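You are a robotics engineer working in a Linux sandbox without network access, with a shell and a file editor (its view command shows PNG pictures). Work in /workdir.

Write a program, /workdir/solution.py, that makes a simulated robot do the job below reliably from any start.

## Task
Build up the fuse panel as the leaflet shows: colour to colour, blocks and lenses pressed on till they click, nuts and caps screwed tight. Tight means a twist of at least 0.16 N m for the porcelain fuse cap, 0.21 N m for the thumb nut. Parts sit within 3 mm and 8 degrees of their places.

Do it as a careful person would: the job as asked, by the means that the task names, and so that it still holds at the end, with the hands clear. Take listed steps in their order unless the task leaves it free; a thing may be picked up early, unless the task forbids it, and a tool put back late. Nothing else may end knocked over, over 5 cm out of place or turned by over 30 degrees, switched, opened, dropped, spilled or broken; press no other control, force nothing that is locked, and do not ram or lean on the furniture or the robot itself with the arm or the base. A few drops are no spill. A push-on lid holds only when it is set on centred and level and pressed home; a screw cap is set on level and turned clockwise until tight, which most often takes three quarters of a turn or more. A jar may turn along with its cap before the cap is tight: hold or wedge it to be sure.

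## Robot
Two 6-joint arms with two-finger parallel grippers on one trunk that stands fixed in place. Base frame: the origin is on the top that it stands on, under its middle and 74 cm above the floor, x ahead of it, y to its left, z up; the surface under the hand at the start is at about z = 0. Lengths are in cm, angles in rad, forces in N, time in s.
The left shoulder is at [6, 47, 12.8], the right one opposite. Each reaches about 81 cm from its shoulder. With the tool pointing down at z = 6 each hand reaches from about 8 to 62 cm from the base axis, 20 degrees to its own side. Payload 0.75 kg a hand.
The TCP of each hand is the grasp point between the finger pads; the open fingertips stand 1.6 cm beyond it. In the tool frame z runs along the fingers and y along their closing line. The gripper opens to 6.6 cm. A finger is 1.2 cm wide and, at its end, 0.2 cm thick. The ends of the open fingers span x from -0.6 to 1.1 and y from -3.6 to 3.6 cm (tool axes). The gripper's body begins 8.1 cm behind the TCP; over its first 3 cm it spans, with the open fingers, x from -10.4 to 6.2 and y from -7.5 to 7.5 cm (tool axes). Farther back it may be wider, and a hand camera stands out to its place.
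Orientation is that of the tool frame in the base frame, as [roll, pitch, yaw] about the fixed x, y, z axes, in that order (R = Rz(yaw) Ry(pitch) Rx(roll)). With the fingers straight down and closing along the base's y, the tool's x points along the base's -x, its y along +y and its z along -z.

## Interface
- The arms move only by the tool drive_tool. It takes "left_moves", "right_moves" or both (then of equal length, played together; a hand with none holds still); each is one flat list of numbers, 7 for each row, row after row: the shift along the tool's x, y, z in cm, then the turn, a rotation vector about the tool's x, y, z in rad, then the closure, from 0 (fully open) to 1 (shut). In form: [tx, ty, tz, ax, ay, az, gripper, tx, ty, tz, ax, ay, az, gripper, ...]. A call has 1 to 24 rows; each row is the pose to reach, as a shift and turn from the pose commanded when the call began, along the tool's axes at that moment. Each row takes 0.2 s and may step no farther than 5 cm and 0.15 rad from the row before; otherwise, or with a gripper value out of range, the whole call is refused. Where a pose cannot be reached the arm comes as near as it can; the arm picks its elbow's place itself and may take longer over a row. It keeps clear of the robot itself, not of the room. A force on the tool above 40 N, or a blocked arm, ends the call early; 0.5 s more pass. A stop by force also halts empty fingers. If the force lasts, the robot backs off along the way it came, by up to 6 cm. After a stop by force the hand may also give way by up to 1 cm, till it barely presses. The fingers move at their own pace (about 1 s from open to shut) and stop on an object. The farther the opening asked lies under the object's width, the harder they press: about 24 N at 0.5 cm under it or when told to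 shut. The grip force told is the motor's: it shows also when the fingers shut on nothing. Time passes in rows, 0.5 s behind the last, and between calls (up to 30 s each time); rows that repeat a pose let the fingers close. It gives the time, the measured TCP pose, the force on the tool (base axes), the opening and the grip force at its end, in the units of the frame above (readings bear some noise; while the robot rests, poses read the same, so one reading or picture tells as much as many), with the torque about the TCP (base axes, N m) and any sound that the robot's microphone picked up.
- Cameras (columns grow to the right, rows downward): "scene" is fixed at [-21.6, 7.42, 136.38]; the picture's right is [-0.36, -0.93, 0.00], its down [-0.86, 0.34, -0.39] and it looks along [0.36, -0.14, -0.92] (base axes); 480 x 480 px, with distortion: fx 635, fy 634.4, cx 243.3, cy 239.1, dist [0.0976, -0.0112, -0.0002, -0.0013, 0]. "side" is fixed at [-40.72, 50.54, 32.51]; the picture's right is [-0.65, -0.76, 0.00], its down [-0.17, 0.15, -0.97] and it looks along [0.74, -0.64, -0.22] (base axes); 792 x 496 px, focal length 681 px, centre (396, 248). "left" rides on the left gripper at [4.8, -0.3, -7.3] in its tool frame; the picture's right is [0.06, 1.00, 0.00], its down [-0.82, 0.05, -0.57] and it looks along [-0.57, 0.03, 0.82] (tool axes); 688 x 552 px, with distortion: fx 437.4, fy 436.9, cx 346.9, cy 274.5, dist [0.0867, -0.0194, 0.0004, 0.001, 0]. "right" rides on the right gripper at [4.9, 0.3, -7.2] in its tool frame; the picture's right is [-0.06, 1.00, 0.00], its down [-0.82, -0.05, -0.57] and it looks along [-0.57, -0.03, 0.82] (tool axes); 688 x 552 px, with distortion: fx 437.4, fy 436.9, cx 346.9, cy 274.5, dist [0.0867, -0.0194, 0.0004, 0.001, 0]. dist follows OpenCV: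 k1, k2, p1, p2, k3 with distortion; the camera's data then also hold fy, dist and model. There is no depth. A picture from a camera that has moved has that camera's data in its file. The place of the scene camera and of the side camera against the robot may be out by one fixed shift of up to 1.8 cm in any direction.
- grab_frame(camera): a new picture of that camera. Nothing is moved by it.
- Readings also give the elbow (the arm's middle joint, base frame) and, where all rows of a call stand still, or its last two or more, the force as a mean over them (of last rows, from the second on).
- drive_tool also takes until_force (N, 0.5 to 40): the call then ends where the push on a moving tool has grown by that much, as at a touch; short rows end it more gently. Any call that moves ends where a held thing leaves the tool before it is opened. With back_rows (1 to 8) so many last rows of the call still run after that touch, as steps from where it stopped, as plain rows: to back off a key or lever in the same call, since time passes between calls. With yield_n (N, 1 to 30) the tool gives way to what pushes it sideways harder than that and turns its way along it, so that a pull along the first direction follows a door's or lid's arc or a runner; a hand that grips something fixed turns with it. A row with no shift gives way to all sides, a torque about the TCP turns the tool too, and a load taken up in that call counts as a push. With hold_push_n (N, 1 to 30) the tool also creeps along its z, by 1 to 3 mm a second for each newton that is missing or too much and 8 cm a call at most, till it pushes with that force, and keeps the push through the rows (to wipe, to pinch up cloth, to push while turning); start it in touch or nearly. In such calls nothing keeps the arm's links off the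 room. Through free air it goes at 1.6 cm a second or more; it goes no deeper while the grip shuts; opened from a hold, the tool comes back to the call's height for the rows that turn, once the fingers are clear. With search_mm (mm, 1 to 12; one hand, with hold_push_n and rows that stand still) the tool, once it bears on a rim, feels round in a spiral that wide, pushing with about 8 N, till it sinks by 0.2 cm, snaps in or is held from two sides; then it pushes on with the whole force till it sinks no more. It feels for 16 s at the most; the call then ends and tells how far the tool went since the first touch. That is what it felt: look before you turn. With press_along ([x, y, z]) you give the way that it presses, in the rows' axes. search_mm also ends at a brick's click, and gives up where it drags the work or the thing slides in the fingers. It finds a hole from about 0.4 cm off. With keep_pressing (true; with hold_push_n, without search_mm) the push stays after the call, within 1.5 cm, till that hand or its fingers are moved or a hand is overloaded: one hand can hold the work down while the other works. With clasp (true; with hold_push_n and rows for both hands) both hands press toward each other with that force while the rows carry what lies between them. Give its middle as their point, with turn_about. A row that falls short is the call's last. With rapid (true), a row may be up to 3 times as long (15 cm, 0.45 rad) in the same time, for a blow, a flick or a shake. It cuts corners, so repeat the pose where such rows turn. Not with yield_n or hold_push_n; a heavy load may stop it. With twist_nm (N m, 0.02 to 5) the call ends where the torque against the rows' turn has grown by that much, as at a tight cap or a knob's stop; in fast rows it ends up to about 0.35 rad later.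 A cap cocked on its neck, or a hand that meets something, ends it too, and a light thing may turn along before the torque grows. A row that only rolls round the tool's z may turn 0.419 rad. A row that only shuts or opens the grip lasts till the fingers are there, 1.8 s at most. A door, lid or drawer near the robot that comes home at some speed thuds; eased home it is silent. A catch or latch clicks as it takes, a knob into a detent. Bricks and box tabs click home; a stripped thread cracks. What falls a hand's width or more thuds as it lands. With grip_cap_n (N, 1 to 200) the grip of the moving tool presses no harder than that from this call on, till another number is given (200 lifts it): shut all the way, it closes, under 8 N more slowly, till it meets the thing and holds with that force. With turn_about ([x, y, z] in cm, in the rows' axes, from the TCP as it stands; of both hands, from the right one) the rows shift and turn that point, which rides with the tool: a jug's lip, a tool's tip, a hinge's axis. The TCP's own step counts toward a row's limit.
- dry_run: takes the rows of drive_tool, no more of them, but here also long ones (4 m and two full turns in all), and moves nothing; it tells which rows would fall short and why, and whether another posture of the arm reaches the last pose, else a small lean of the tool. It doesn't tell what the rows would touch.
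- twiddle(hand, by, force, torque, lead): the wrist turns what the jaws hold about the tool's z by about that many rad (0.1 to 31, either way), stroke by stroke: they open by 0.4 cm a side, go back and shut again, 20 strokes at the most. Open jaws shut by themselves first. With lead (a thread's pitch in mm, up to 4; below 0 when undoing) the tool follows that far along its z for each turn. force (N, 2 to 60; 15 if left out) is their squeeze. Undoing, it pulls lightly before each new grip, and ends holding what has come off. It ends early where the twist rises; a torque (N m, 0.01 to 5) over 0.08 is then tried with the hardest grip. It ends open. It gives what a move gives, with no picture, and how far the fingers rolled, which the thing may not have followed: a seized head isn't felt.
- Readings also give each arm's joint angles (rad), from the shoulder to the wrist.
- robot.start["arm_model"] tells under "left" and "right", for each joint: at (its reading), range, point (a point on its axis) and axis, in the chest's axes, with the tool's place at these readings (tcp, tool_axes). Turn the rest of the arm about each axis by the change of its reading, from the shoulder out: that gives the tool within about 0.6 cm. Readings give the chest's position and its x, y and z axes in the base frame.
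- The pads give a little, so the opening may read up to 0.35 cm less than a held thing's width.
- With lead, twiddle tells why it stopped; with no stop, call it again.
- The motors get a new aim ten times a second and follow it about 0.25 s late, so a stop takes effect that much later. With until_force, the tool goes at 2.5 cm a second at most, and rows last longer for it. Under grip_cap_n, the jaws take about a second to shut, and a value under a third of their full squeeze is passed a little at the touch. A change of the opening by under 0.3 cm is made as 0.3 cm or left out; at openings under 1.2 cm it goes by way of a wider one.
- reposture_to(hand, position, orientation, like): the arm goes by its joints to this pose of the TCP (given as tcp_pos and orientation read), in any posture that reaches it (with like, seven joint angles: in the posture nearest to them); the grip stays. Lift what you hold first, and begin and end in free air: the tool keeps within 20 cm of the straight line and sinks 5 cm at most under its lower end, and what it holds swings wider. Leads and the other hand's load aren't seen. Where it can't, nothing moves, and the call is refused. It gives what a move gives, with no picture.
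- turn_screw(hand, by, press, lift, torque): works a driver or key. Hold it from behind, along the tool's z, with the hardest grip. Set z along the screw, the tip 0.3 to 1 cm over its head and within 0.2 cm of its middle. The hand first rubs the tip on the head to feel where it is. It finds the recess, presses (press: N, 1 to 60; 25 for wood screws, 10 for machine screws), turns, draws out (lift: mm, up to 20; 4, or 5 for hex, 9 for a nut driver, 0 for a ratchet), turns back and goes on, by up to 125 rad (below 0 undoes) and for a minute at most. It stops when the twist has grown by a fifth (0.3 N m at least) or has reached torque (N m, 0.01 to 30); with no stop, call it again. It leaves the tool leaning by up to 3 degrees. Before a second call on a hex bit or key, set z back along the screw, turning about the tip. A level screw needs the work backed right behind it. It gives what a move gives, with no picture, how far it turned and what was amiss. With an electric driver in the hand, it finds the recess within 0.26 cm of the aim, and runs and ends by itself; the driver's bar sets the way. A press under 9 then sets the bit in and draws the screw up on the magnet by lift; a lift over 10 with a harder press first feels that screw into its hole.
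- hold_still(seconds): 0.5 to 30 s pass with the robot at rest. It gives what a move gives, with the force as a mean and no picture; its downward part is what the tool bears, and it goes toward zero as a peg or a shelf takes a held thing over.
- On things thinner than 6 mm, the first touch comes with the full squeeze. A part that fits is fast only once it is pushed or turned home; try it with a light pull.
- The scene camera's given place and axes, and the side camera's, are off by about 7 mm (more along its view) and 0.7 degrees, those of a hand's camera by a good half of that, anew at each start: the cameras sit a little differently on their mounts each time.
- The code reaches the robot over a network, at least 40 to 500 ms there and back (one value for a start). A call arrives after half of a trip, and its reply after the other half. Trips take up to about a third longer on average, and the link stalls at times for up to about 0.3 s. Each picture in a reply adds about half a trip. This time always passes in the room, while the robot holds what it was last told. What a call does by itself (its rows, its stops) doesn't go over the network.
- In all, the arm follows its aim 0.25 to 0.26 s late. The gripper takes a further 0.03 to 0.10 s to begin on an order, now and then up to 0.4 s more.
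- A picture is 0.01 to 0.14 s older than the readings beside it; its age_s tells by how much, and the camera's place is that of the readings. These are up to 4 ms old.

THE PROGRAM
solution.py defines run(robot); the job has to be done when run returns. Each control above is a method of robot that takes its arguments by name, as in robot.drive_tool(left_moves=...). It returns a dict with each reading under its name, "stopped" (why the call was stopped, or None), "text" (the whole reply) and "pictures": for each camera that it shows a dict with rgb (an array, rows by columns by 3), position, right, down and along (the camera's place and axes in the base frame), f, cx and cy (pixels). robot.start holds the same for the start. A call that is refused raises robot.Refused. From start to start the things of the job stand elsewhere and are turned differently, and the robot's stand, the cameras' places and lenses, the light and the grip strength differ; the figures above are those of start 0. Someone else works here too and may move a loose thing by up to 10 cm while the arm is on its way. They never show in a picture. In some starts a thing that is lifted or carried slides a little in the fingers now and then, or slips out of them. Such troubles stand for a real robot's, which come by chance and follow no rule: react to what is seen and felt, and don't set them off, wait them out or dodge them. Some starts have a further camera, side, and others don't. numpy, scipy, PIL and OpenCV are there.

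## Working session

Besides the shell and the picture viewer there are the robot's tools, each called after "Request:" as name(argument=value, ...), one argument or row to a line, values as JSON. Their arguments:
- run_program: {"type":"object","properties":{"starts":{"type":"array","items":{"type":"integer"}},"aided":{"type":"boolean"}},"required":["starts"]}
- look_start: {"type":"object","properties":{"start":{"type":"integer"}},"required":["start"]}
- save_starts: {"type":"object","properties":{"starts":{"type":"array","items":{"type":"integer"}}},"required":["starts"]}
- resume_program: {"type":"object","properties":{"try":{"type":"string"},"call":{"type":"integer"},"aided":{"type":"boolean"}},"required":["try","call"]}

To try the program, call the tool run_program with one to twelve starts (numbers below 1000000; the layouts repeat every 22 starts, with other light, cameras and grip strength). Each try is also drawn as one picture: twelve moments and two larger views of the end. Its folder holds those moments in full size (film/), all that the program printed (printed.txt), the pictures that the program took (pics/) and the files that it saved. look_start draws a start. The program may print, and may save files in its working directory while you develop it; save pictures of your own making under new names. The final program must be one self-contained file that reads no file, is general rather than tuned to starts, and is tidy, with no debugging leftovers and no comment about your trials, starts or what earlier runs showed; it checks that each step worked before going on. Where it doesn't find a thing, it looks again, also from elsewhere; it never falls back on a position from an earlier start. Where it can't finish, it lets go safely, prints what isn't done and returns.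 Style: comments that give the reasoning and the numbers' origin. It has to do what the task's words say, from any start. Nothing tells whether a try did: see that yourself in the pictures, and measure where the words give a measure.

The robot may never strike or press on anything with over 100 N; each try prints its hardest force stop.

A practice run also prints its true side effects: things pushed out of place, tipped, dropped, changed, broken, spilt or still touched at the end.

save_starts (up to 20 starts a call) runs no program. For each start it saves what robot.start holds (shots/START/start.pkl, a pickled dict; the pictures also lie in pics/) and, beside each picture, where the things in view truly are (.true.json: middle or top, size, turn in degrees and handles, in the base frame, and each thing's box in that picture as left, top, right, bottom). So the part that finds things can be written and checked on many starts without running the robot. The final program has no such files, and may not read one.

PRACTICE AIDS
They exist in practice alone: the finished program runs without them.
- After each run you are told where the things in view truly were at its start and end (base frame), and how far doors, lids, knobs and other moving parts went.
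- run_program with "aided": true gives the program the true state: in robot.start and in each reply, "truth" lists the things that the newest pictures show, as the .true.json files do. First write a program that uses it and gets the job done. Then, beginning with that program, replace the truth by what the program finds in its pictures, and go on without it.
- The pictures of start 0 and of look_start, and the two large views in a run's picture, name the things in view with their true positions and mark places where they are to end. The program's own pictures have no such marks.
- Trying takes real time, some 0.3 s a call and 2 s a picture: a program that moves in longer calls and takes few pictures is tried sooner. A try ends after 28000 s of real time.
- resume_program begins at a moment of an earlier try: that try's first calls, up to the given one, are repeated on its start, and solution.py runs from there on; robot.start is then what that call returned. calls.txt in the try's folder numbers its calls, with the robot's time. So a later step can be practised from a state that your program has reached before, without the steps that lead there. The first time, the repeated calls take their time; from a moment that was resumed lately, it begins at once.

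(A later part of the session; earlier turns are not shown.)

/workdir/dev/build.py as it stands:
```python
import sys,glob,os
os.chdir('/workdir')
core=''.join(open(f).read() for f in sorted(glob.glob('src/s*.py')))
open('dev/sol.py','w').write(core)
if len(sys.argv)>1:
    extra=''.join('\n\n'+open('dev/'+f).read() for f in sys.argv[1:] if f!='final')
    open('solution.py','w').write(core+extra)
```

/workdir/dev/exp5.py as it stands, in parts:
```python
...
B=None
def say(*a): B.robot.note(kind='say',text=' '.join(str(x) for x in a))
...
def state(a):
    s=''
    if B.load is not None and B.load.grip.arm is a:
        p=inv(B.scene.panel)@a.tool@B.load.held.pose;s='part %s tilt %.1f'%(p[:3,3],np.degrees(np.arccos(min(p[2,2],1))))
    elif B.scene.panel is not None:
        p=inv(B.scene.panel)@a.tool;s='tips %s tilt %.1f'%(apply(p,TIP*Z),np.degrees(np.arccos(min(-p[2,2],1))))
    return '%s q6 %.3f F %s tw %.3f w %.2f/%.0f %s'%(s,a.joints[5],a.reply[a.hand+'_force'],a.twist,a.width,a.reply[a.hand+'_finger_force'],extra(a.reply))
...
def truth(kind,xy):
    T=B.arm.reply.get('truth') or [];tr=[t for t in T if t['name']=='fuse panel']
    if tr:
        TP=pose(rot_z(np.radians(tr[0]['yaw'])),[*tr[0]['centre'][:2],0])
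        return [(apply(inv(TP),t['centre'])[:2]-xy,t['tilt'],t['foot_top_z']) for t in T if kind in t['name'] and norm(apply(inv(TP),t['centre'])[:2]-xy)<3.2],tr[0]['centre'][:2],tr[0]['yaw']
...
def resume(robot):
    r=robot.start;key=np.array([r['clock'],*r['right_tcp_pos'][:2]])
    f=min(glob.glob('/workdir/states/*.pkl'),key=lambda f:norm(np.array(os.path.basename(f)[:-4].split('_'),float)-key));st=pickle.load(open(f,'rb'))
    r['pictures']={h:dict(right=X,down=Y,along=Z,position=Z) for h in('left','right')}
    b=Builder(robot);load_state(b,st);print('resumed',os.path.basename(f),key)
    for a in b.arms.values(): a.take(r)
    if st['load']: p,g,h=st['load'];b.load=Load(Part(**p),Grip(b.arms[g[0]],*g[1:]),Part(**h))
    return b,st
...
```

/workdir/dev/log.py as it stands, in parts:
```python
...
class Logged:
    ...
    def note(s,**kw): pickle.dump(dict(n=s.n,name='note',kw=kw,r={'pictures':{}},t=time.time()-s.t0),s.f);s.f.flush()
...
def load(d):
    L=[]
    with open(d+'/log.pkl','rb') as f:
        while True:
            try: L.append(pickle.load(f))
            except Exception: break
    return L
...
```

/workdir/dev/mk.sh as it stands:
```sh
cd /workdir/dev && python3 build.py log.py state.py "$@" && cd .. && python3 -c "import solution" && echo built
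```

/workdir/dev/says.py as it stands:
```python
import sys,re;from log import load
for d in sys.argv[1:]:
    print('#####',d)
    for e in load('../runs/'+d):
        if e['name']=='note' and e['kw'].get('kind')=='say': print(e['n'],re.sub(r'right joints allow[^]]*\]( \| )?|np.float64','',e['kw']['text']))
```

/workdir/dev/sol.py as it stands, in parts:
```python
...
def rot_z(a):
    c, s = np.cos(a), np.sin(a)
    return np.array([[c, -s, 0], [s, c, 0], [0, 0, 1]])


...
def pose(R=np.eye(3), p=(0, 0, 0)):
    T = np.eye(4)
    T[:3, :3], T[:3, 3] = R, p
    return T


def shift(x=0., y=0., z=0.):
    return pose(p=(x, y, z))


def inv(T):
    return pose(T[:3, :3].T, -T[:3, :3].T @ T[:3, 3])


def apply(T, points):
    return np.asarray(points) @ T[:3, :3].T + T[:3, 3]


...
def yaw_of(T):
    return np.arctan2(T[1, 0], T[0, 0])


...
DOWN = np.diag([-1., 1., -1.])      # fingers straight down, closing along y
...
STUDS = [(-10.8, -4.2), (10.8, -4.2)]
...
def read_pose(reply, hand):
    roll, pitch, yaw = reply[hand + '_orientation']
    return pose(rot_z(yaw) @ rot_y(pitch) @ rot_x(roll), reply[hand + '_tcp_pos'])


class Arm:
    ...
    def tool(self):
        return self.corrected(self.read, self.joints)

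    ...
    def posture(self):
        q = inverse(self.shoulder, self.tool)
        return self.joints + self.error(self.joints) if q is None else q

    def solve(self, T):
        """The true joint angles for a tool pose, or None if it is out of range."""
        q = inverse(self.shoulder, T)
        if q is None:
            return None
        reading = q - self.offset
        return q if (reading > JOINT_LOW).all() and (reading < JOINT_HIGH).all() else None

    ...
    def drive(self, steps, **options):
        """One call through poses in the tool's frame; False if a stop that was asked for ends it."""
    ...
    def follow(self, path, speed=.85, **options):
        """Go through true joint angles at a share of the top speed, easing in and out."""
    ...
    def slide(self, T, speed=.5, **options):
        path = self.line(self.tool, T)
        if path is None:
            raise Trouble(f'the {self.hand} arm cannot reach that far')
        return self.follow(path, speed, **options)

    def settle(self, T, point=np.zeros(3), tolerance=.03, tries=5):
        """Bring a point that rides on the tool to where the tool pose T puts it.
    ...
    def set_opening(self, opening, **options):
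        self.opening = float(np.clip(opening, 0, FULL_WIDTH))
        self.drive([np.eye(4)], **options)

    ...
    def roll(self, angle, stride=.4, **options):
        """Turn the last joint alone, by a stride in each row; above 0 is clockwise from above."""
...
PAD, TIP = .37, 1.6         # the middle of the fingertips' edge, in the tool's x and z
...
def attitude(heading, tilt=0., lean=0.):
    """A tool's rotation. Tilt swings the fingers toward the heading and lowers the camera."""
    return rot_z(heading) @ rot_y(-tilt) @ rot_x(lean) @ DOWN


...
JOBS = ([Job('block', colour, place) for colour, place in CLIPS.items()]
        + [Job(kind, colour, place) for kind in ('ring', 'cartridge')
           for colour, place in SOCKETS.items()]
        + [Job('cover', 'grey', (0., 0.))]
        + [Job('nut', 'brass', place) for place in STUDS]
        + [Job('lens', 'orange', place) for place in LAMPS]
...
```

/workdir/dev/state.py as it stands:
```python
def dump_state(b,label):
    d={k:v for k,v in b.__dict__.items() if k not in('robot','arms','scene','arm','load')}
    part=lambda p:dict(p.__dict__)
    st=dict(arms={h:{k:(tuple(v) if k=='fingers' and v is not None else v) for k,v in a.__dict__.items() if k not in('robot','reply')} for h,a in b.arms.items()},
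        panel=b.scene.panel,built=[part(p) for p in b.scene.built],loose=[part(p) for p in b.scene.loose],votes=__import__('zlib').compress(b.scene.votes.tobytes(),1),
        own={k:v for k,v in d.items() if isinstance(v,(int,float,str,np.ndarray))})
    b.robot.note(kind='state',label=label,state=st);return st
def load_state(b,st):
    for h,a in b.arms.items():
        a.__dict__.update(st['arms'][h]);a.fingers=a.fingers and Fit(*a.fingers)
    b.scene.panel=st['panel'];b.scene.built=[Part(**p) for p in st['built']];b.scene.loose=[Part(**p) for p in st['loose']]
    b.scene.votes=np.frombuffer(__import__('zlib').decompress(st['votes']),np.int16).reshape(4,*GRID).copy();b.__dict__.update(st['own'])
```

```bash
cd /workdir/dev; python3 says.py 009_start3 | cut -c1-900 | sed 's/array//g'
```

```text
##### 009_start3
1 @@ install ('nut', 'brass') call 1 t 956.0
4  refit [ 0.32 -0.01  2.12] [-0.07  0.12 -0.12] 0.41 w 2.69
4  aim [ 0.79  0.86  0.87 -0.05 -0.15 -0.03] 0.85 168
5    slide  part [-10.87  -4.18   9.07] tilt 0.3 q6 -2.389 F [0.7, 0.6, -1.3] tw -0.009 w 2.69/32 
5    settle 0.25 2.00  part [-10.87  -4.18   9.07] tilt 0.3 q6 -2.389 F [0.7, 0.6, -1.3] tw -0.009 w 2.69/32 
6    slide 0.30 {'until_force': 12} part [-11.01  -4.15   6.38] tilt 0.3 q6 -2.396 F [0.0, 2.1, 0.6] tw -0.088 w 2.69/31 
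7    settle 0.04  part [-10.78  -4.17   6.39] tilt 0.4 q6 -2.396 F [-0.9, -1.1, -0.4] tw -0.012 w 2.69/31 
8    slide 0.20 {'until_force': 8} part [-10.73  -4.2    5.09] tilt 0.3 q6 -2.396 F [0.0, 1.1, 3.8] tw -0.027 w 2.69/32 
8 start part [-10.73  -4.2    5.09] tilt 0.3 q6 -2.396 F [0.0, 1.1, 3.8] tw -0.027 w 2.69/32  ([(([-0.03,  0.01]), 0, [5.1, 6.7])], [111.0])
11 first part [-10.75  -4.23   4.97] tilt 0.6 q6 2.800 F [0.0, -2.8, 3.4] tw 0.123 w 2.69/31  ([(([-0.03,  0.01]), 0, [5.0, 6.5])], [173.0])
20 hold 9 5.3 0 tips [-10.73  -4.17   5.13] tilt 0.2 q6 -2.822 F [0.7, 2.1, 3.8] tw 0.002 w 2.83/5  ([(([-0.03,  0.01]), 0, [5.0, 6.5])], [173.0])
27     2.74/7/0.08 2.74/7/0.05 2.74/7/0.10 2.74/7/0.05 2.74/7/0.10 2.74/7/0.08 2.76/7/0.06
27     end tips [-10.77  -4.23   5.04] tilt 0.2 q6 2.827 F [0.1, -1.8, 0.4] tw 0.061 w 2.76/7  ([(([-0.03,  0.01]), 0, [4.9, 6.4])], [-144.0])
36 hold 9 4.7 0 tips [-10.79  -4.14   4.6 ] tilt 0.2 q6 -2.815 F [0.4, 3.7, 2.2] tw -0.018 w 2.81/6  ([(([-0.03,  0.01]), 0, [4.9, 6.4])], [-143.0])
43     2.74/9/0.06 2.74/9/0.11 2.74/9/0.10 2.74/9/0.07 2.74/8/0.12 2.74/8/0.11 2.74/9/0.07
43     end tips [-10.78  -4.23   4.54] tilt 0.2 q6 2.838 F [0.9, 2.5, 0.3] tw 0.072 w 2.74/9  ([(([-0.03,  0.01]), 0, [4.8, 6.3])], [-99.0])
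53 hold 200 5.2 0 tips [-10.83  -4.12   4.98] tilt 0.0 q6 -2.815 F [-0.4, 1.4, -0.4] tw 0.018 w 2.71/31  ([(([-0.03,  0.01]), 0, [4.8, 6.3])], [-96.0])
60     2.69/31/0.10 2.69/31/0.08 2.69/31/0.10 2.69/31/0.04 2.69/31/0.09 2.69/31/0.06 2.69/30/0.07
60     end tips [-10.78  -4.33   4.93] tilt 0.3 q6 2.829 F [0.2, 5.0, 0.4] tw 0.074 w 2.69/30  ([(([0.07, 0.11]), 0, [4.7, 6.2])], [-56.0])
70 hold 200 4.6 0 tips [-10.92  -4.16   4.66] tilt 0.6 q6 -2.824 F [0.5, 3.3, 2.4] tw 0.001 w 2.74/31  ([(([0.07, 0.11]), 0, [4.7, 6.2])], [-54.0])
77     2.69/31/0.07 2.69/31/0.12 2.69/31/0.07 2.69/31/0.13 2.69/31/0.08 2.69/31/0.08 2.69/31/0.09
77     end tips [-10.9   -4.42   4.53] tilt 0.7 q6 2.826 F [0.0, 2.5, 0.4] tw 0.091 w 2.69/31  ([(([-0.03,  0.01]), 0, [4.6, 6.1])], [-11.0])
85 hold 15 4.7 0 tips [-10.83  -4.26   4.6 ] tilt 0.4 q6 -2.819 F [-0.8, -1.7, -0.3] tw -0.061 w 2.81/13  ([(([-0.03,  0.01]), 0, [4.6, 6.1])], [-11.0])
92     2.71/14/0.09 2.71/15/0.13 2.71/14/0.07 2.71/14/0.04 2.71/14/0.12 2.71/15/0.07 2.71/14/0.07
92     end tips [-10.8  -4.4   4.5] tilt 0.5 q6 2.826 F [-1.3, -2.5, -0.8] tw 0.071 w 2.71/14  ([(([-0.03,  0.01]), 0, [4.5, 6.0])], [36.0])
100 hold 15 4.7 2 tips [-10.83  -4.26   4.71] tilt 0.3 q6 -2.820 F [-0.3, 0.3, 0.1] tw -0.050 w 2.78/14  ([(([-0.03,  0.01]), 0, [4.5, 6.0])], [36.0])
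107     2.71/16/0.09 2.71/15/0.10 2.71/14/0.08 2.71/15/0.08 2.71/15/0.08 2.71/15/0.03 2.71/11/-0.14
107     end tips [-11.17  -4.65   4.56] tilt 1.2 q6 2.637 F [-0.1, 4.7, -0.1] tw -0.139 w 2.71/11 stopped in row 3 (right hand): the torque grew by the amount asked; the commanded pose is now the measured one ([(([-0.03,  0.01]), 0, [4.4, 5.9])], [103.0])
146 TROUBLE the right arm stopped: stopped in row 2 (right hand): the held thing left the tool; the commanded pose is now the measured one ['run', 'install', 'screw', 'tighten', 'drive']
```

```bash
cd /workdir/dev; cat > h1.py <<'E'
# per call: J6, twist, width, tool shift
from rp import *
import sys
d=sys.argv[1];lo,hi=int(sys.argv[2]),int(sys.argv[3])
L=load('../runs/'+d);T0=None
for e in L[1:]:
    r=e['r']
    if e['name']=='drive_tool' and lo<=e['n']<=hi:
        T=read_pose(r,'right');T0=T if T0 is None else T0;kw=dict(e['kw']);m=np.reshape(kw.pop('right_moves'),(-1,7))
        tr=[(t['centre'],t['yaw']) for t in r.get('truth') or [] if t['name']=='fuse panel']
        print(e['n'],'cmd %.3f'%m[-1,5],'q6 %.3f'%r['right_joint angles'][6],'tw %.2f'%(-T[:3,2]@r['right_torque']),'w %.2f/%.0f'%(r['right_width'],r['right_finger_force']),(T-T0)[:3,3],r['right_force'],kw or '',r.get('heard') or '',(r['stopped'] or '')[30:60],tr and tr[0][1])
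E
python3 h1.py 009_start3 106 147
```

```text
106 cmd 0.809 q6 2.021 tw 0.03 w 2.71/15 [0. 0. 0.] [-1.2, -1.4, 2.5] {'twist_nm': 0.12, 'hold_push_n': 2}   -91.0
107 cmd 0.809 q6 2.637 tw -0.14 w 2.71/11 [-0.12  0.41  0.01] [-0.1, 4.7, -0.1] {'twist_nm': 0.12, 'hold_push_n': 2}   the torque grew by the amount -91.0
109 cmd 0.000 q6 2.627 tw 0.02 w 3.70/0 [-0.14  0.42  0.01] [-0.4, -0.9, -0.4]    -91.0
110 cmd -2.669 q6 -0.030 tw -0.07 w 3.70/0 [-0.01  0.17  0.02] [0.3, 0.2, 0.4]    -91.0
111 cmd -2.288 q6 -2.321 tw -0.08 w 3.70/0 [-0.04  0.06  0.02] [-1.0, -2.1, -0.1]    -91.0
112 cmd -0.000 q6 -2.337 tw -0.03 w 3.70/0 [0.44 0.18 0.18] [0.6, 0.9, -0.1]    -91.0
113 cmd 0.005 q6 -2.335 tw 0.05 w 3.70/0 [0.37 0.08 0.16] [-0.1, -1.7, -1.0]    -91.0
114 cmd 0.000 q6 -2.335 tw -0.03 w 2.69/32 [0.39 0.06 0.16] [-0.8, 0.7, 0.1] {'grip_cap_n': 200}   -91.0
115 cmd 0.000 q6 -2.335 tw -0.01 w 2.69/31 [0.38 0.06 0.16] [-0.8, -1.6, 9.0] {'hold_push_n': 6, 'press_along': [0.002716264740527225, 0.003108620738750909, 0.9999914791551785]}   -91.0
116 cmd 0.030 q6 -2.314 tw 0.24 w 2.69/31 [0.4  0.07 0.15] [0.6, -2.2, 4.5]    -91.0
117 cmd 0.012 q6 -2.309 tw 0.25 w 2.69/30 [0.41 0.07 0.15] [0.9, -3.3, 4.6]    -91.0
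118 cmd 0.012 q6 -2.297 tw 0.20 w 2.69/31 [0.42 0.08 0.15] [0.2, -2.8, 6.8]    -91.0
119 cmd 0.012 q6 -2.285 tw 0.27 w 2.69/30 [0.42 0.07 0.14] [0.7, -4.3, 4.1]    -91.0
120 cmd 0.012 q6 -2.272 tw 0.31 w 2.69/31 [0.42 0.08 0.13] [0.5, -2.9, 4.7]    -91.0
121 cmd 0.012 q6 -2.262 tw 0.30 w 2.69/31 [0.43 0.08 0.13] [0.4, -2.4, 5.7]    -91.0
122 cmd 0.012 q6 -2.251 tw 0.34 w 2.69/31 [0.44 0.09 0.13] [1.0, -4.2, 4.6]    -91.0
123 cmd 0.012 q6 -2.241 tw 0.35 w 2.69/31 [0.45 0.09 0.13] [0.2, -3.6, 4.8]    -91.0
124 cmd 0.012 q6 -2.225 tw 0.35 w 2.69/31 [0.46 0.1  0.13] [0.4, 0.2, 5.3]    -91.0
125 cmd 0.012 q6 -2.213 tw 0.34 w 2.69/31 [0.47 0.1  0.13] [0.4, -0.8, 5.5]    -91.0
126 cmd 0.012 q6 -2.203 tw 0.31 w 2.69/31 [0.48 0.12 0.14] [1.3, -0.4, 5.7]    -91.0
127 cmd 0.012 q6 -2.192 tw 0.39 w 2.69/31 [0.49 0.12 0.14] [0.1, 0.0, 5.3]    -91.0
128 cmd 0.012 q6 -2.182 tw 0.35 w 2.69/31 [0.5  0.13 0.14] [0.5, -0.2, 5.7]    -91.0
129 cmd 0.012 q6 -2.166 tw 0.32 w 2.69/31 [0.51 0.13 0.14] [0.2, -1.1, 5.5]    -91.0
130 cmd 0.012 q6 -2.155 tw 0.34 w 2.69/32 [0.52 0.13 0.14] [-0.1, 0.2, 6.0]    -91.0
131 cmd 0.012 q6 -2.145 tw 0.36 w 2.69/31 [0.54 0.15 0.14] [0.8, -0.6, 6.1]    -91.0
132 cmd 0.012 q6 -2.133 tw 0.34 w 2.71/31 [0.55 0.15 0.14] [1.5, 1.8, 7.0]    -91.0
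133 cmd 0.012 q6 -2.115 tw 0.28 w 2.71/30 [0.57 0.15 0.14] [2.1, -1.2, 2.8]    -91.0
134 cmd 0.012 q6 -2.101 tw 0.34 w 2.71/31 [0.58 0.16 0.14] [1.2, 1.3, 7.0]    -91.0
135 cmd 0.012 q6 -2.089 tw 0.34 w 2.71/31 [0.6  0.12 0.14] [2.1, 1.2, 6.8]    -91.0
136 cmd 0.012 q6 -2.084 tw 0.30 w 2.71/31 [0.6  0.12 0.13] [1.3, 2.2, 7.2]    -91.0
137 cmd 0.012 q6 -2.059 tw 0.26 w 2.69/31 [0.64 0.12 0.14] [0.8, -1.3, 2.0]    -91.0
138 cmd 0.012 q6 -2.044 tw 0.12 w 2.66/31 [0.69 0.15 0.14] [0.7, -0.7, 2.5]    -91.0
139 cmd 0.012 q6 -2.040 tw 0.21 w 2.66/31 [0.7  0.15 0.13] [0.8, -3.9, 1.6]    -91.0
140 cmd 0.012 q6 -2.035 tw 0.23 w 2.66/32 [0.71 0.15 0.13] [1.6, -1.2, 2.6]    -91.0
141 cmd 0.012 q6 -2.012 tw 0.27 w 2.66/31 [0.73 0.15 0.13] [0.8, -0.7, 3.5]    -91.0
142 cmd 0.012 q6 -2.009 tw 0.29 w 2.66/31 [0.74 0.15 0.13] [1.1, -1.1, 2.5]    -91.0
143 cmd 0.012 q6 -1.983 tw 0.15 w 2.64/31 [0.79 0.16 0.12] [0.0, -1.2, 4.0]    -91.0
144 cmd 0.012 q6 -1.983 tw 0.19 w 2.64/31 [0.79 0.16 0.12] [1.3, -2.7, 2.9]    -91.0
145 cmd 0.012 q6 -1.967 tw 0.13 w 2.62/31 [0.82 0.15 0.12] [0.8, -0.4, 7.0]    -91.0
146 cmd 0.012 q6 -1.946 tw -0.04 w 0.00/24 [1.98 0.21 0.1 ] [0.7, -1.8, -0.3]    the held thing left the tool; -90.0
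147 cmd 2.253 q6 -0.593 tw 0.07 w 0.00/24 [ 20.97 -29.8   16.83] [4.4, 2.5, 1.7]    -90.0
```

```bash
cd /workdir/dev; python3 - <<'E'
from rp import *
L=load('../runs/009_start3')
for e in L[1:]:
    r=e['r']
    if e['name']=='drive_tool' and 104<=e['n']<=147 and (e['n']<120 or e['n']%3==0):
        t=[t for t in r['truth'] if 'nut' in t['name'] and t['centre'][2]>4][0];T=read_pose(r,'right')
        print(e['n'],'%.1f'%np.degrees(-r['right_joint angles'][6]),t['yaw'],t['centre'],T[:2,0])
print(t)
import glob
for d in sorted(glob.glob('../runs/00[568]*')):
    L=load(d);w=np.array([(e['r']['right_width'],e['r']['right_finger_force']) for e in L if 'right_width' in e['r']]);k=w[:,1]>15
    print(d[8:],[(lo,round(float(np.median(w[k&(w[:,0]>=lo)&(w[:,0]<hi),1])),1)) for lo,hi in((0,.1),(.5,1.6),(1.6,2.5),(2.5,3),(3.5,5)) if (k&(w[:,0]>=lo)&(w[:,0]<hi)).any()])
E
```

```text
104 -23.0 -139.0 [11.9, -1.5, 5.2] [-0.5  -0.87]
105 -69.2 174.0 [11.9, -1.5, 5.2] [-0.97 -0.24]
106 -115.8 128.0 [11.9, -1.5, 5.2] [-0.84  0.54]
107 -151.1 103.0 [11.9, -1.5, 5.2] [-0.38  0.93]
109 -150.5 103.0 [11.9, -1.5, 5.2] [-0.39  0.92]
110 1.7 103.0 [11.9, -1.5, 5.2] [-0.09 -1.  ]
111 133.0 103.0 [11.9, -1.5, 5.2] [0.81 0.59]
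112 133.9 103.0 [11.9, -1.5, 5.2] [0.8 0.6]
113 133.8 103.0 [11.9, -1.5, 5.2] [0.8 0.6]
114 133.8 103.0 [11.9, -1.5, 5.2] [0.8 0.6]
115 133.8 103.0 [11.9, -1.5, 5.2] [0.8 0.6]
116 132.6 103.0 [11.9, -1.5, 5.2] [0.81 0.58]
117 132.3 103.0 [11.9, -1.5, 5.2] [0.82 0.58]
118 131.6 103.0 [11.9, -1.5, 5.2] [0.83 0.56]
119 130.9 103.0 [11.9, -1.5, 5.2] [0.83 0.55]
120 130.2 103.0 [11.9, -1.5, 5.2] [0.84 0.54]
123 128.4 103.0 [11.9, -1.5, 5.2] [0.86 0.52]
126 126.2 103.0 [11.9, -1.5, 5.2] [0.88 0.48]
129 124.1 102.0 [11.9, -1.5, 5.2] [0.89 0.45]
132 122.2 102.0 [11.9, -1.5, 5.2] [0.91 0.42]
135 119.7 101.0 [11.9, -1.5, 5.2] [0.92 0.38]
138 117.1 101.0 [11.9, -1.5, 5.2] [0.94 0.34]
141 115.3 101.0 [11.9, -1.5, 5.2] [0.95 0.31]
144 113.6 101.0 [11.9, -1.5, 5.2] [0.96 0.28]
147 34.0 102.0 [11.6, -1.6, 5.2] [-0.43 -0.9 ]
{'name': 'thumb nut', 'centre': [11.6, -1.6, 5.2], 'size': [3.0, 3.0, 1.5], 'yaw': 102.0, 'tilt': 0, 'foot_top_z': [4.4, 5.9]}
005_start0 []
005_start1 []
005_start11 []
005_start12 []
005_start16 []
005_start3 []
005_start6 []
005_start9 []
006_start0 [(0, 18.9), (0.5, 24.1), (1.6, 24.0), (2.5, 23.9), (3.5, 24.0)]
006_start12 [(0.5, 33.0), (1.6, 32.9), (2.5, 33.0), (3.5, 32.9)]
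006_start3 [(0.5, 30.8), (1.6, 31.0), (2.5, 31.0)]
006_start6 [(0, 23.9), (0.5, 32.1), (1.6, 32.0), (2.5, 31.8), (3.5, 31.7)]
008_start0 [(3.5, 24.1)]
008_start1 [(0.5, 33.0), (1.6, 33.0), (3.5, 32.8)]
008_start12 [(0.5, 33.2), (3.5, 32.9)]
008_start3 [(0, 23.3), (0.5, 31.1), (1.6, 31.1), (2.5, 31.1), (3.5, 31.0)]
008_start6 [(1.6, 31.8)]
```

```bash
cd /workdir && cat > dev/exp7.py <<'E'
def nutyaw(): return [x['yaw'] for x in B.arm.reply['truth'] if 'nut' in x['name'] and x['centre'][2]>4][0]
def hold(self,job,roll,grip,x,tips):
    arm=self.arm;arm.roll(roll-arm.posture[5]);R=attitude(yaw_of(arm.tool@pose(DOWN)))
    T=pose(R,apply(self.scene.panel,[*job.place,tips])-R@[x,0,TIP]);arm.slide(T,.2);arm.settle(T,np.array([x,0,TIP]),.06,3);arm.set_opening(0,grip_cap_n=grip)
def about(self,job,angle,x,speed,**k):
    arm=self.arm;start=arm.tool;axis=shift(*apply(start,[x,0,TIP]))
    return arm.follow([arm.solve(axis@pose(rot_z(-a))@inv(axis)@start) for a in np.linspace(0,angle,int(abs(angle)*10)+2)[1:]],speed,**k)
def stairs(self,step,n,tag):
    a=self.arm;q0=a.joints[5];p0=a.tool;out=[]
    for i in range(n):
        try: a.drive([pose(rot_z(step))]*2)
        except Trouble: out.append('LEFT');break
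        out.append('%.0f:%.2f:%.0f:%.2f'%((a.joints[5]-q0)*1000,a.twist,nutyaw(),a.width)+('!'+a.reply['heard'] if a.reply.get('heard') else ''))
    say(tag,*out);say('   moved',(inv(p0)@a.tool)[:3,3],truth('nut',np.array(STUDS[0])))
def run(robot):
    global B
    robot=Logged(robot);B,st=resume(robot);B.load=None;B.arm.opening=3.72;job=JOBS[st['job']];B.robot.note(kind='state',label='resumed',state=st)
    hold(B,job,-2.8,200,.3,4.7);say(state(B.arm),nutyaw())
    about(B,job,4.5,.3,.85);say(state(B.arm),nutyaw())
    while (nutyaw()-103)%360>14 and B.arm.twist<.17: about(B,job,.1,.3,.85)
    stairs(B,.02,36,'on');B.arm.roll(-.02);B.arm.set_opening(3.72)
    hold(B,job,0,200,.3,4.7);stairs(B,-.02,20,'off');B.arm.set_opening(3.72)
    for g,x in ((21,.3),(21,.45),(21,.15)):
        hold(B,job,0,g,x,4.7);about(B,job,1.5,x,.3,twist_nm=.1);B.arm.set_opening(3.72);hold(B,job,0,g,x,4.7)
        stairs(B,.025,16,'on%d %.2f'%(g,x));B.arm.roll(-.02);B.arm.set_opening(3.72)
E
sh dev/mk.sh exp5.py exp7.py; sed -n 92,95p runs/009_start3/calls.txt; tail -1 runs/009_start3/calls.txt; cd dev; python3 h1.py 009_start3 92 95
```

```text
built
92 163.3 s grab_frame
93 168.1 s drive_tool
94 170.9 s drive_tool
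95 171.0 s grab_frame
677 1157.7 s drive_tool
92 cmd 0.809 q6 2.826 tw 0.07 w 2.71/14 [0. 0. 0.] [-1.3, -2.5, -0.8] {'twist_nm': 0.12}   -91.0
94 cmd 0.000 q6 2.831 tw 0.06 w 3.72/0 [ 0.05 -0.03  0.  ] [-0.4, -1.1, -0.8]    -91.0
95 cmd -1.888 q6 0.955 tw -0.05 w 3.72/0 [ 0.1  -0.07  0.05] [-0.8, -1.0, -0.2]    -91.0
```

```bash
cd /workdir && python3 - <<'E'
import glob,os
for f in glob.glob('states/*.pkl'):
    if float(os.path.basename(f).split('_')[0])>960: os.remove(f)
E
ls states | sort -n | tail -3; sed -n 623p runs/009_start3/calls.txt
```

```text
943.7_14.97_-11.80.pkl
955.1_22.77_-38.07.pkl
956.0_22.77_-38.09.pkl
623 1090.5 s drive_tool
```

Request:
resume_program(
  try="009_start3",
  call=623,
  aided=true,
)

```text
start 3: the program ran to its end; ended at 1289 s after 172 calls; force stops 0; side effects: none; picture: runs/010_start3/film.png
truly, at the start (base frame, cm): fuse panel middle [16.0, -12.3, 3.0], turned -91.0 degrees; cover plate middle [36.4, -9.9, 0.9], turned 88.0 degrees; green gauge ring middle [20.5, 11.7, 0.9], turned -138.0 degrees; green fuse cartridge middle [27.3, 26.9, 2.4], turned -142.0 degrees; red gauge ring middle [40.1, 30.3, 0.9], turned 71.0 degrees; red fuse cartridge middle [36.5, 18.9, 2.4], turned 115.0 degrees; blue gauge ring middle [50.2, 15.9, 0.9], turned 104.0 degrees; blue fuse cartridge middle [12.8, 14.1, 2.4], turned -172.0 degrees; blue terminal block middle [24.5, -45.0, 0.8], turned -88.0 degrees; green terminal block middle [31.4, -34.3, 0.8], turned 30.0 degrees; thumb nut middle [37.5, -42.7, 0.8], turned -37.0 degrees; thumb nut middle [22.5, -38.1, 0.8], turned -89.0 degrees; lamp lens middle [26.1, -32.6, 1.1], turned 111.0 degrees; lamp lens middle [47.5, -32.1, 1.1], turned -162.0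 degrees; lamp lens middle [47.0, -38.9, 1.1], turned 157.0 degrees; porcelain fuse cap middle [29.0, 8.6, 2.1], turned -85.0 degrees
truly, at the end (base frame, cm): fuse panel middle [15.9, -12.4, 3.0], turned -91.0 degrees; cover plate middle [15.9, -12.3, 4.9], turned -91.0 degrees; green gauge ring middle [18.9, -6.0, 4.0], turned 4.0 degrees; green fuse cartridge middle [19.0, -6.0, 6.6], turned 136.0 degrees; red gauge ring middle [18.9, -12.5, 4.0], turned 92.0 degrees; red fuse cartridge middle [18.8, -12.4, 6.7], turned 118.0 degrees; blue gauge ring middle [18.8, -18.8, 4.0], turned 177.0 degrees; blue fuse cartridge middle [18.8, -18.8, 6.4], turned 172.0 degrees; green terminal block middle [18.3, -23.2, 2.6], turned 89.0 degrees; thumb nut middle [37.5, -42.7, 0.8], turned -37.0 degrees; thumb nut middle [11.9, -1.5, 5.2], turned 91.0 degrees; lamp lens middle [26.1, -32.6, 1.1], turned 111.0 degrees; lamp lens middle [47.5, -32.1, 1.1], turned -162.0 degrees; lamp lens middle [47.0, -38.9, 1.1], turned 157.0 degrees; porcelain fuse cap middle [29.0, 8.6, 2.1], turned -85.0 degrees; porcelain fuse cap middle [26.0, 19.8, 2.1], turned -99.0 degrees
resumed 956.0_22.77_-38.09.pkl [1090.5    12.04   -1.35]
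```

```bash
cd /workdir/dev; python3 says.py 010_start3 | cut -c1-1200 | sed 's/array//g'
```

```text
##### 010_start3
8 tips [-10.56  -4.37   4.49] tilt 0.4 q6 -2.742 F [-0.4, 2.3, 0.4] tw 0.090 w 2.69/31  40.0
10 tips [-10.67  -4.13   4.43] tilt 0.7 q6 1.758 F [-1.1, -0.3, -0.2] tw 0.051 w 2.69/30  142.0
51 on 14:0.19:113:2.69 37:0.21:112:2.69 47:0.22:111:2.69 70:0.23:110:2.69 87:0.21:109:2.69 112:0.24:107:2.69 131:0.26:106:2.69 149:0.28:105:2.69 166:0.30:104:2.69 190:0.36:103:2.69 206:0.39:102:2.69 236:0.37:101:2.69 252:0.38:100:2.69 271:0.46:100:2.69 292:0.42:99:2.69 309:0.52:98:2.69 328:0.54:97:2.69 342:0.55:97:2.71 363:0.65:96:2.71 379:0.61:95:2.71 400:0.55:95:2.74 424:0.62:94:2.74 440:0.57:94:2.76 464:0.59:93:2.76 484:0.62:93:2.78 503:0.57:93:2.78 524:0.54:93:2.81 547:0.52:93:2.81 564:0.47:92:2.83 592:0.47:92:2.83 609:0.47:92:2.83 627:0.44:92:2.86 646:0.43:92:2.86 667:0.52:92:2.86 690:0.38:92:2.88 707:0.54:92:2.88
51    moved [ 0.28  0.05 -0.01] ([(([-0.03,  0.01]), 0, [4.4, 5.9])], [15.9, -12.4], -91.0)
80 off -7:-0.37:92:2.86 -27:-0.41:92:2.86 -49:-0.38:92:2.88 -67:-0.36:92:2.88 -88:-0.39:92:2.88 -105:-0.39:92:2.88 -135:-0.33:92:2.88 -149:-0.33:93:2.88 -173:-0.29:93:2.88 -187:-0.31:93:2.90 -215:-0.25:93:2.90 -234:-0.24:93:2.88 -253:-0.21:93:2.88 -274:-0.20:93:2.88 -295:-0.18:93:2.88 -318:-0.13:93:2.88 -330:-0.16:93:2.88 -353:-0.18:93:2.86 -383:-0.07:93:2.86 -397:-0.08:93:2.83
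80    moved [ 0.11  0.14 -0.02] ([(([-0.03,  0.01]), 0, [4.4, 5.9])], [15.9, -12.4], -91.0)
111 on21 0.30 19:0.07:93:2.86 40:0.03:93:2.83 68:0.10:93:2.83 89:0.05:93:2.81 115:-0.04:93:2.76 143:0.02:93:2.74 166:0.08:93:2.71 185:0.26:93:2.71 208:0.27:93:2.71 227:0.42:93:2.74 257:0.35:93:2.76 278:0.44:93:2.76 302:0.44:93:2.78 325:0.42:93:2.81 349:0.43:92:2.83 375:0.43:92:2.83
111    moved [-0.14 -0.2  -0.02] ([(([-0.03,  0.01]), 0, [4.4, 5.9])], [15.9, -12.4], -91.0)
141 on21 0.45 15:0.12:92:2.88 38:0.10:92:2.86 68:0.00:92:2.83 96:0.01:92:2.78 118:0.04:92:2.76 143:-0.02:92:2.76 165:0.07:92:2.74 193:0.18:92:2.71 213:0.22:92:2.71 239:0.30:92:2.71 256:0.35:92:2.71 286:0.42:92:2.74 307:0.33:92:2.76 333:0.38:92:2.76 359:0.34:92:2.78 378:0.39:92:2.78
141    moved [-0.11 -0.25 -0.03] ([(([-0.03,  0.01]), 0, [4.4, 5.9])], [15.9, -12.4], -91.0)
170 on21 0.15 18:0.12:92:2.88 40:0.06:92:2.86 68:0.09:92:2.83 87:0.03:92:2.83 122:0.01:92:2.78 143:-0.01:92:2.78 164:-0.03:92:2.76 190:0.06:92:2.74 213:0.18:92:2.74 232:0.33:92:2.71 253:0.44:92:2.71 279:0.40:92:2.74 300:0.49:92:2.76 325:0.43:91:2.76 351:0.41:91:2.78 379:0.40:91:2.81
170    moved [ 0.17 -0.02 -0.02] ([(([-0.03,  0.01]), 0, [4.4, 5.9])], [15.9, -12.4], -91.0)
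```

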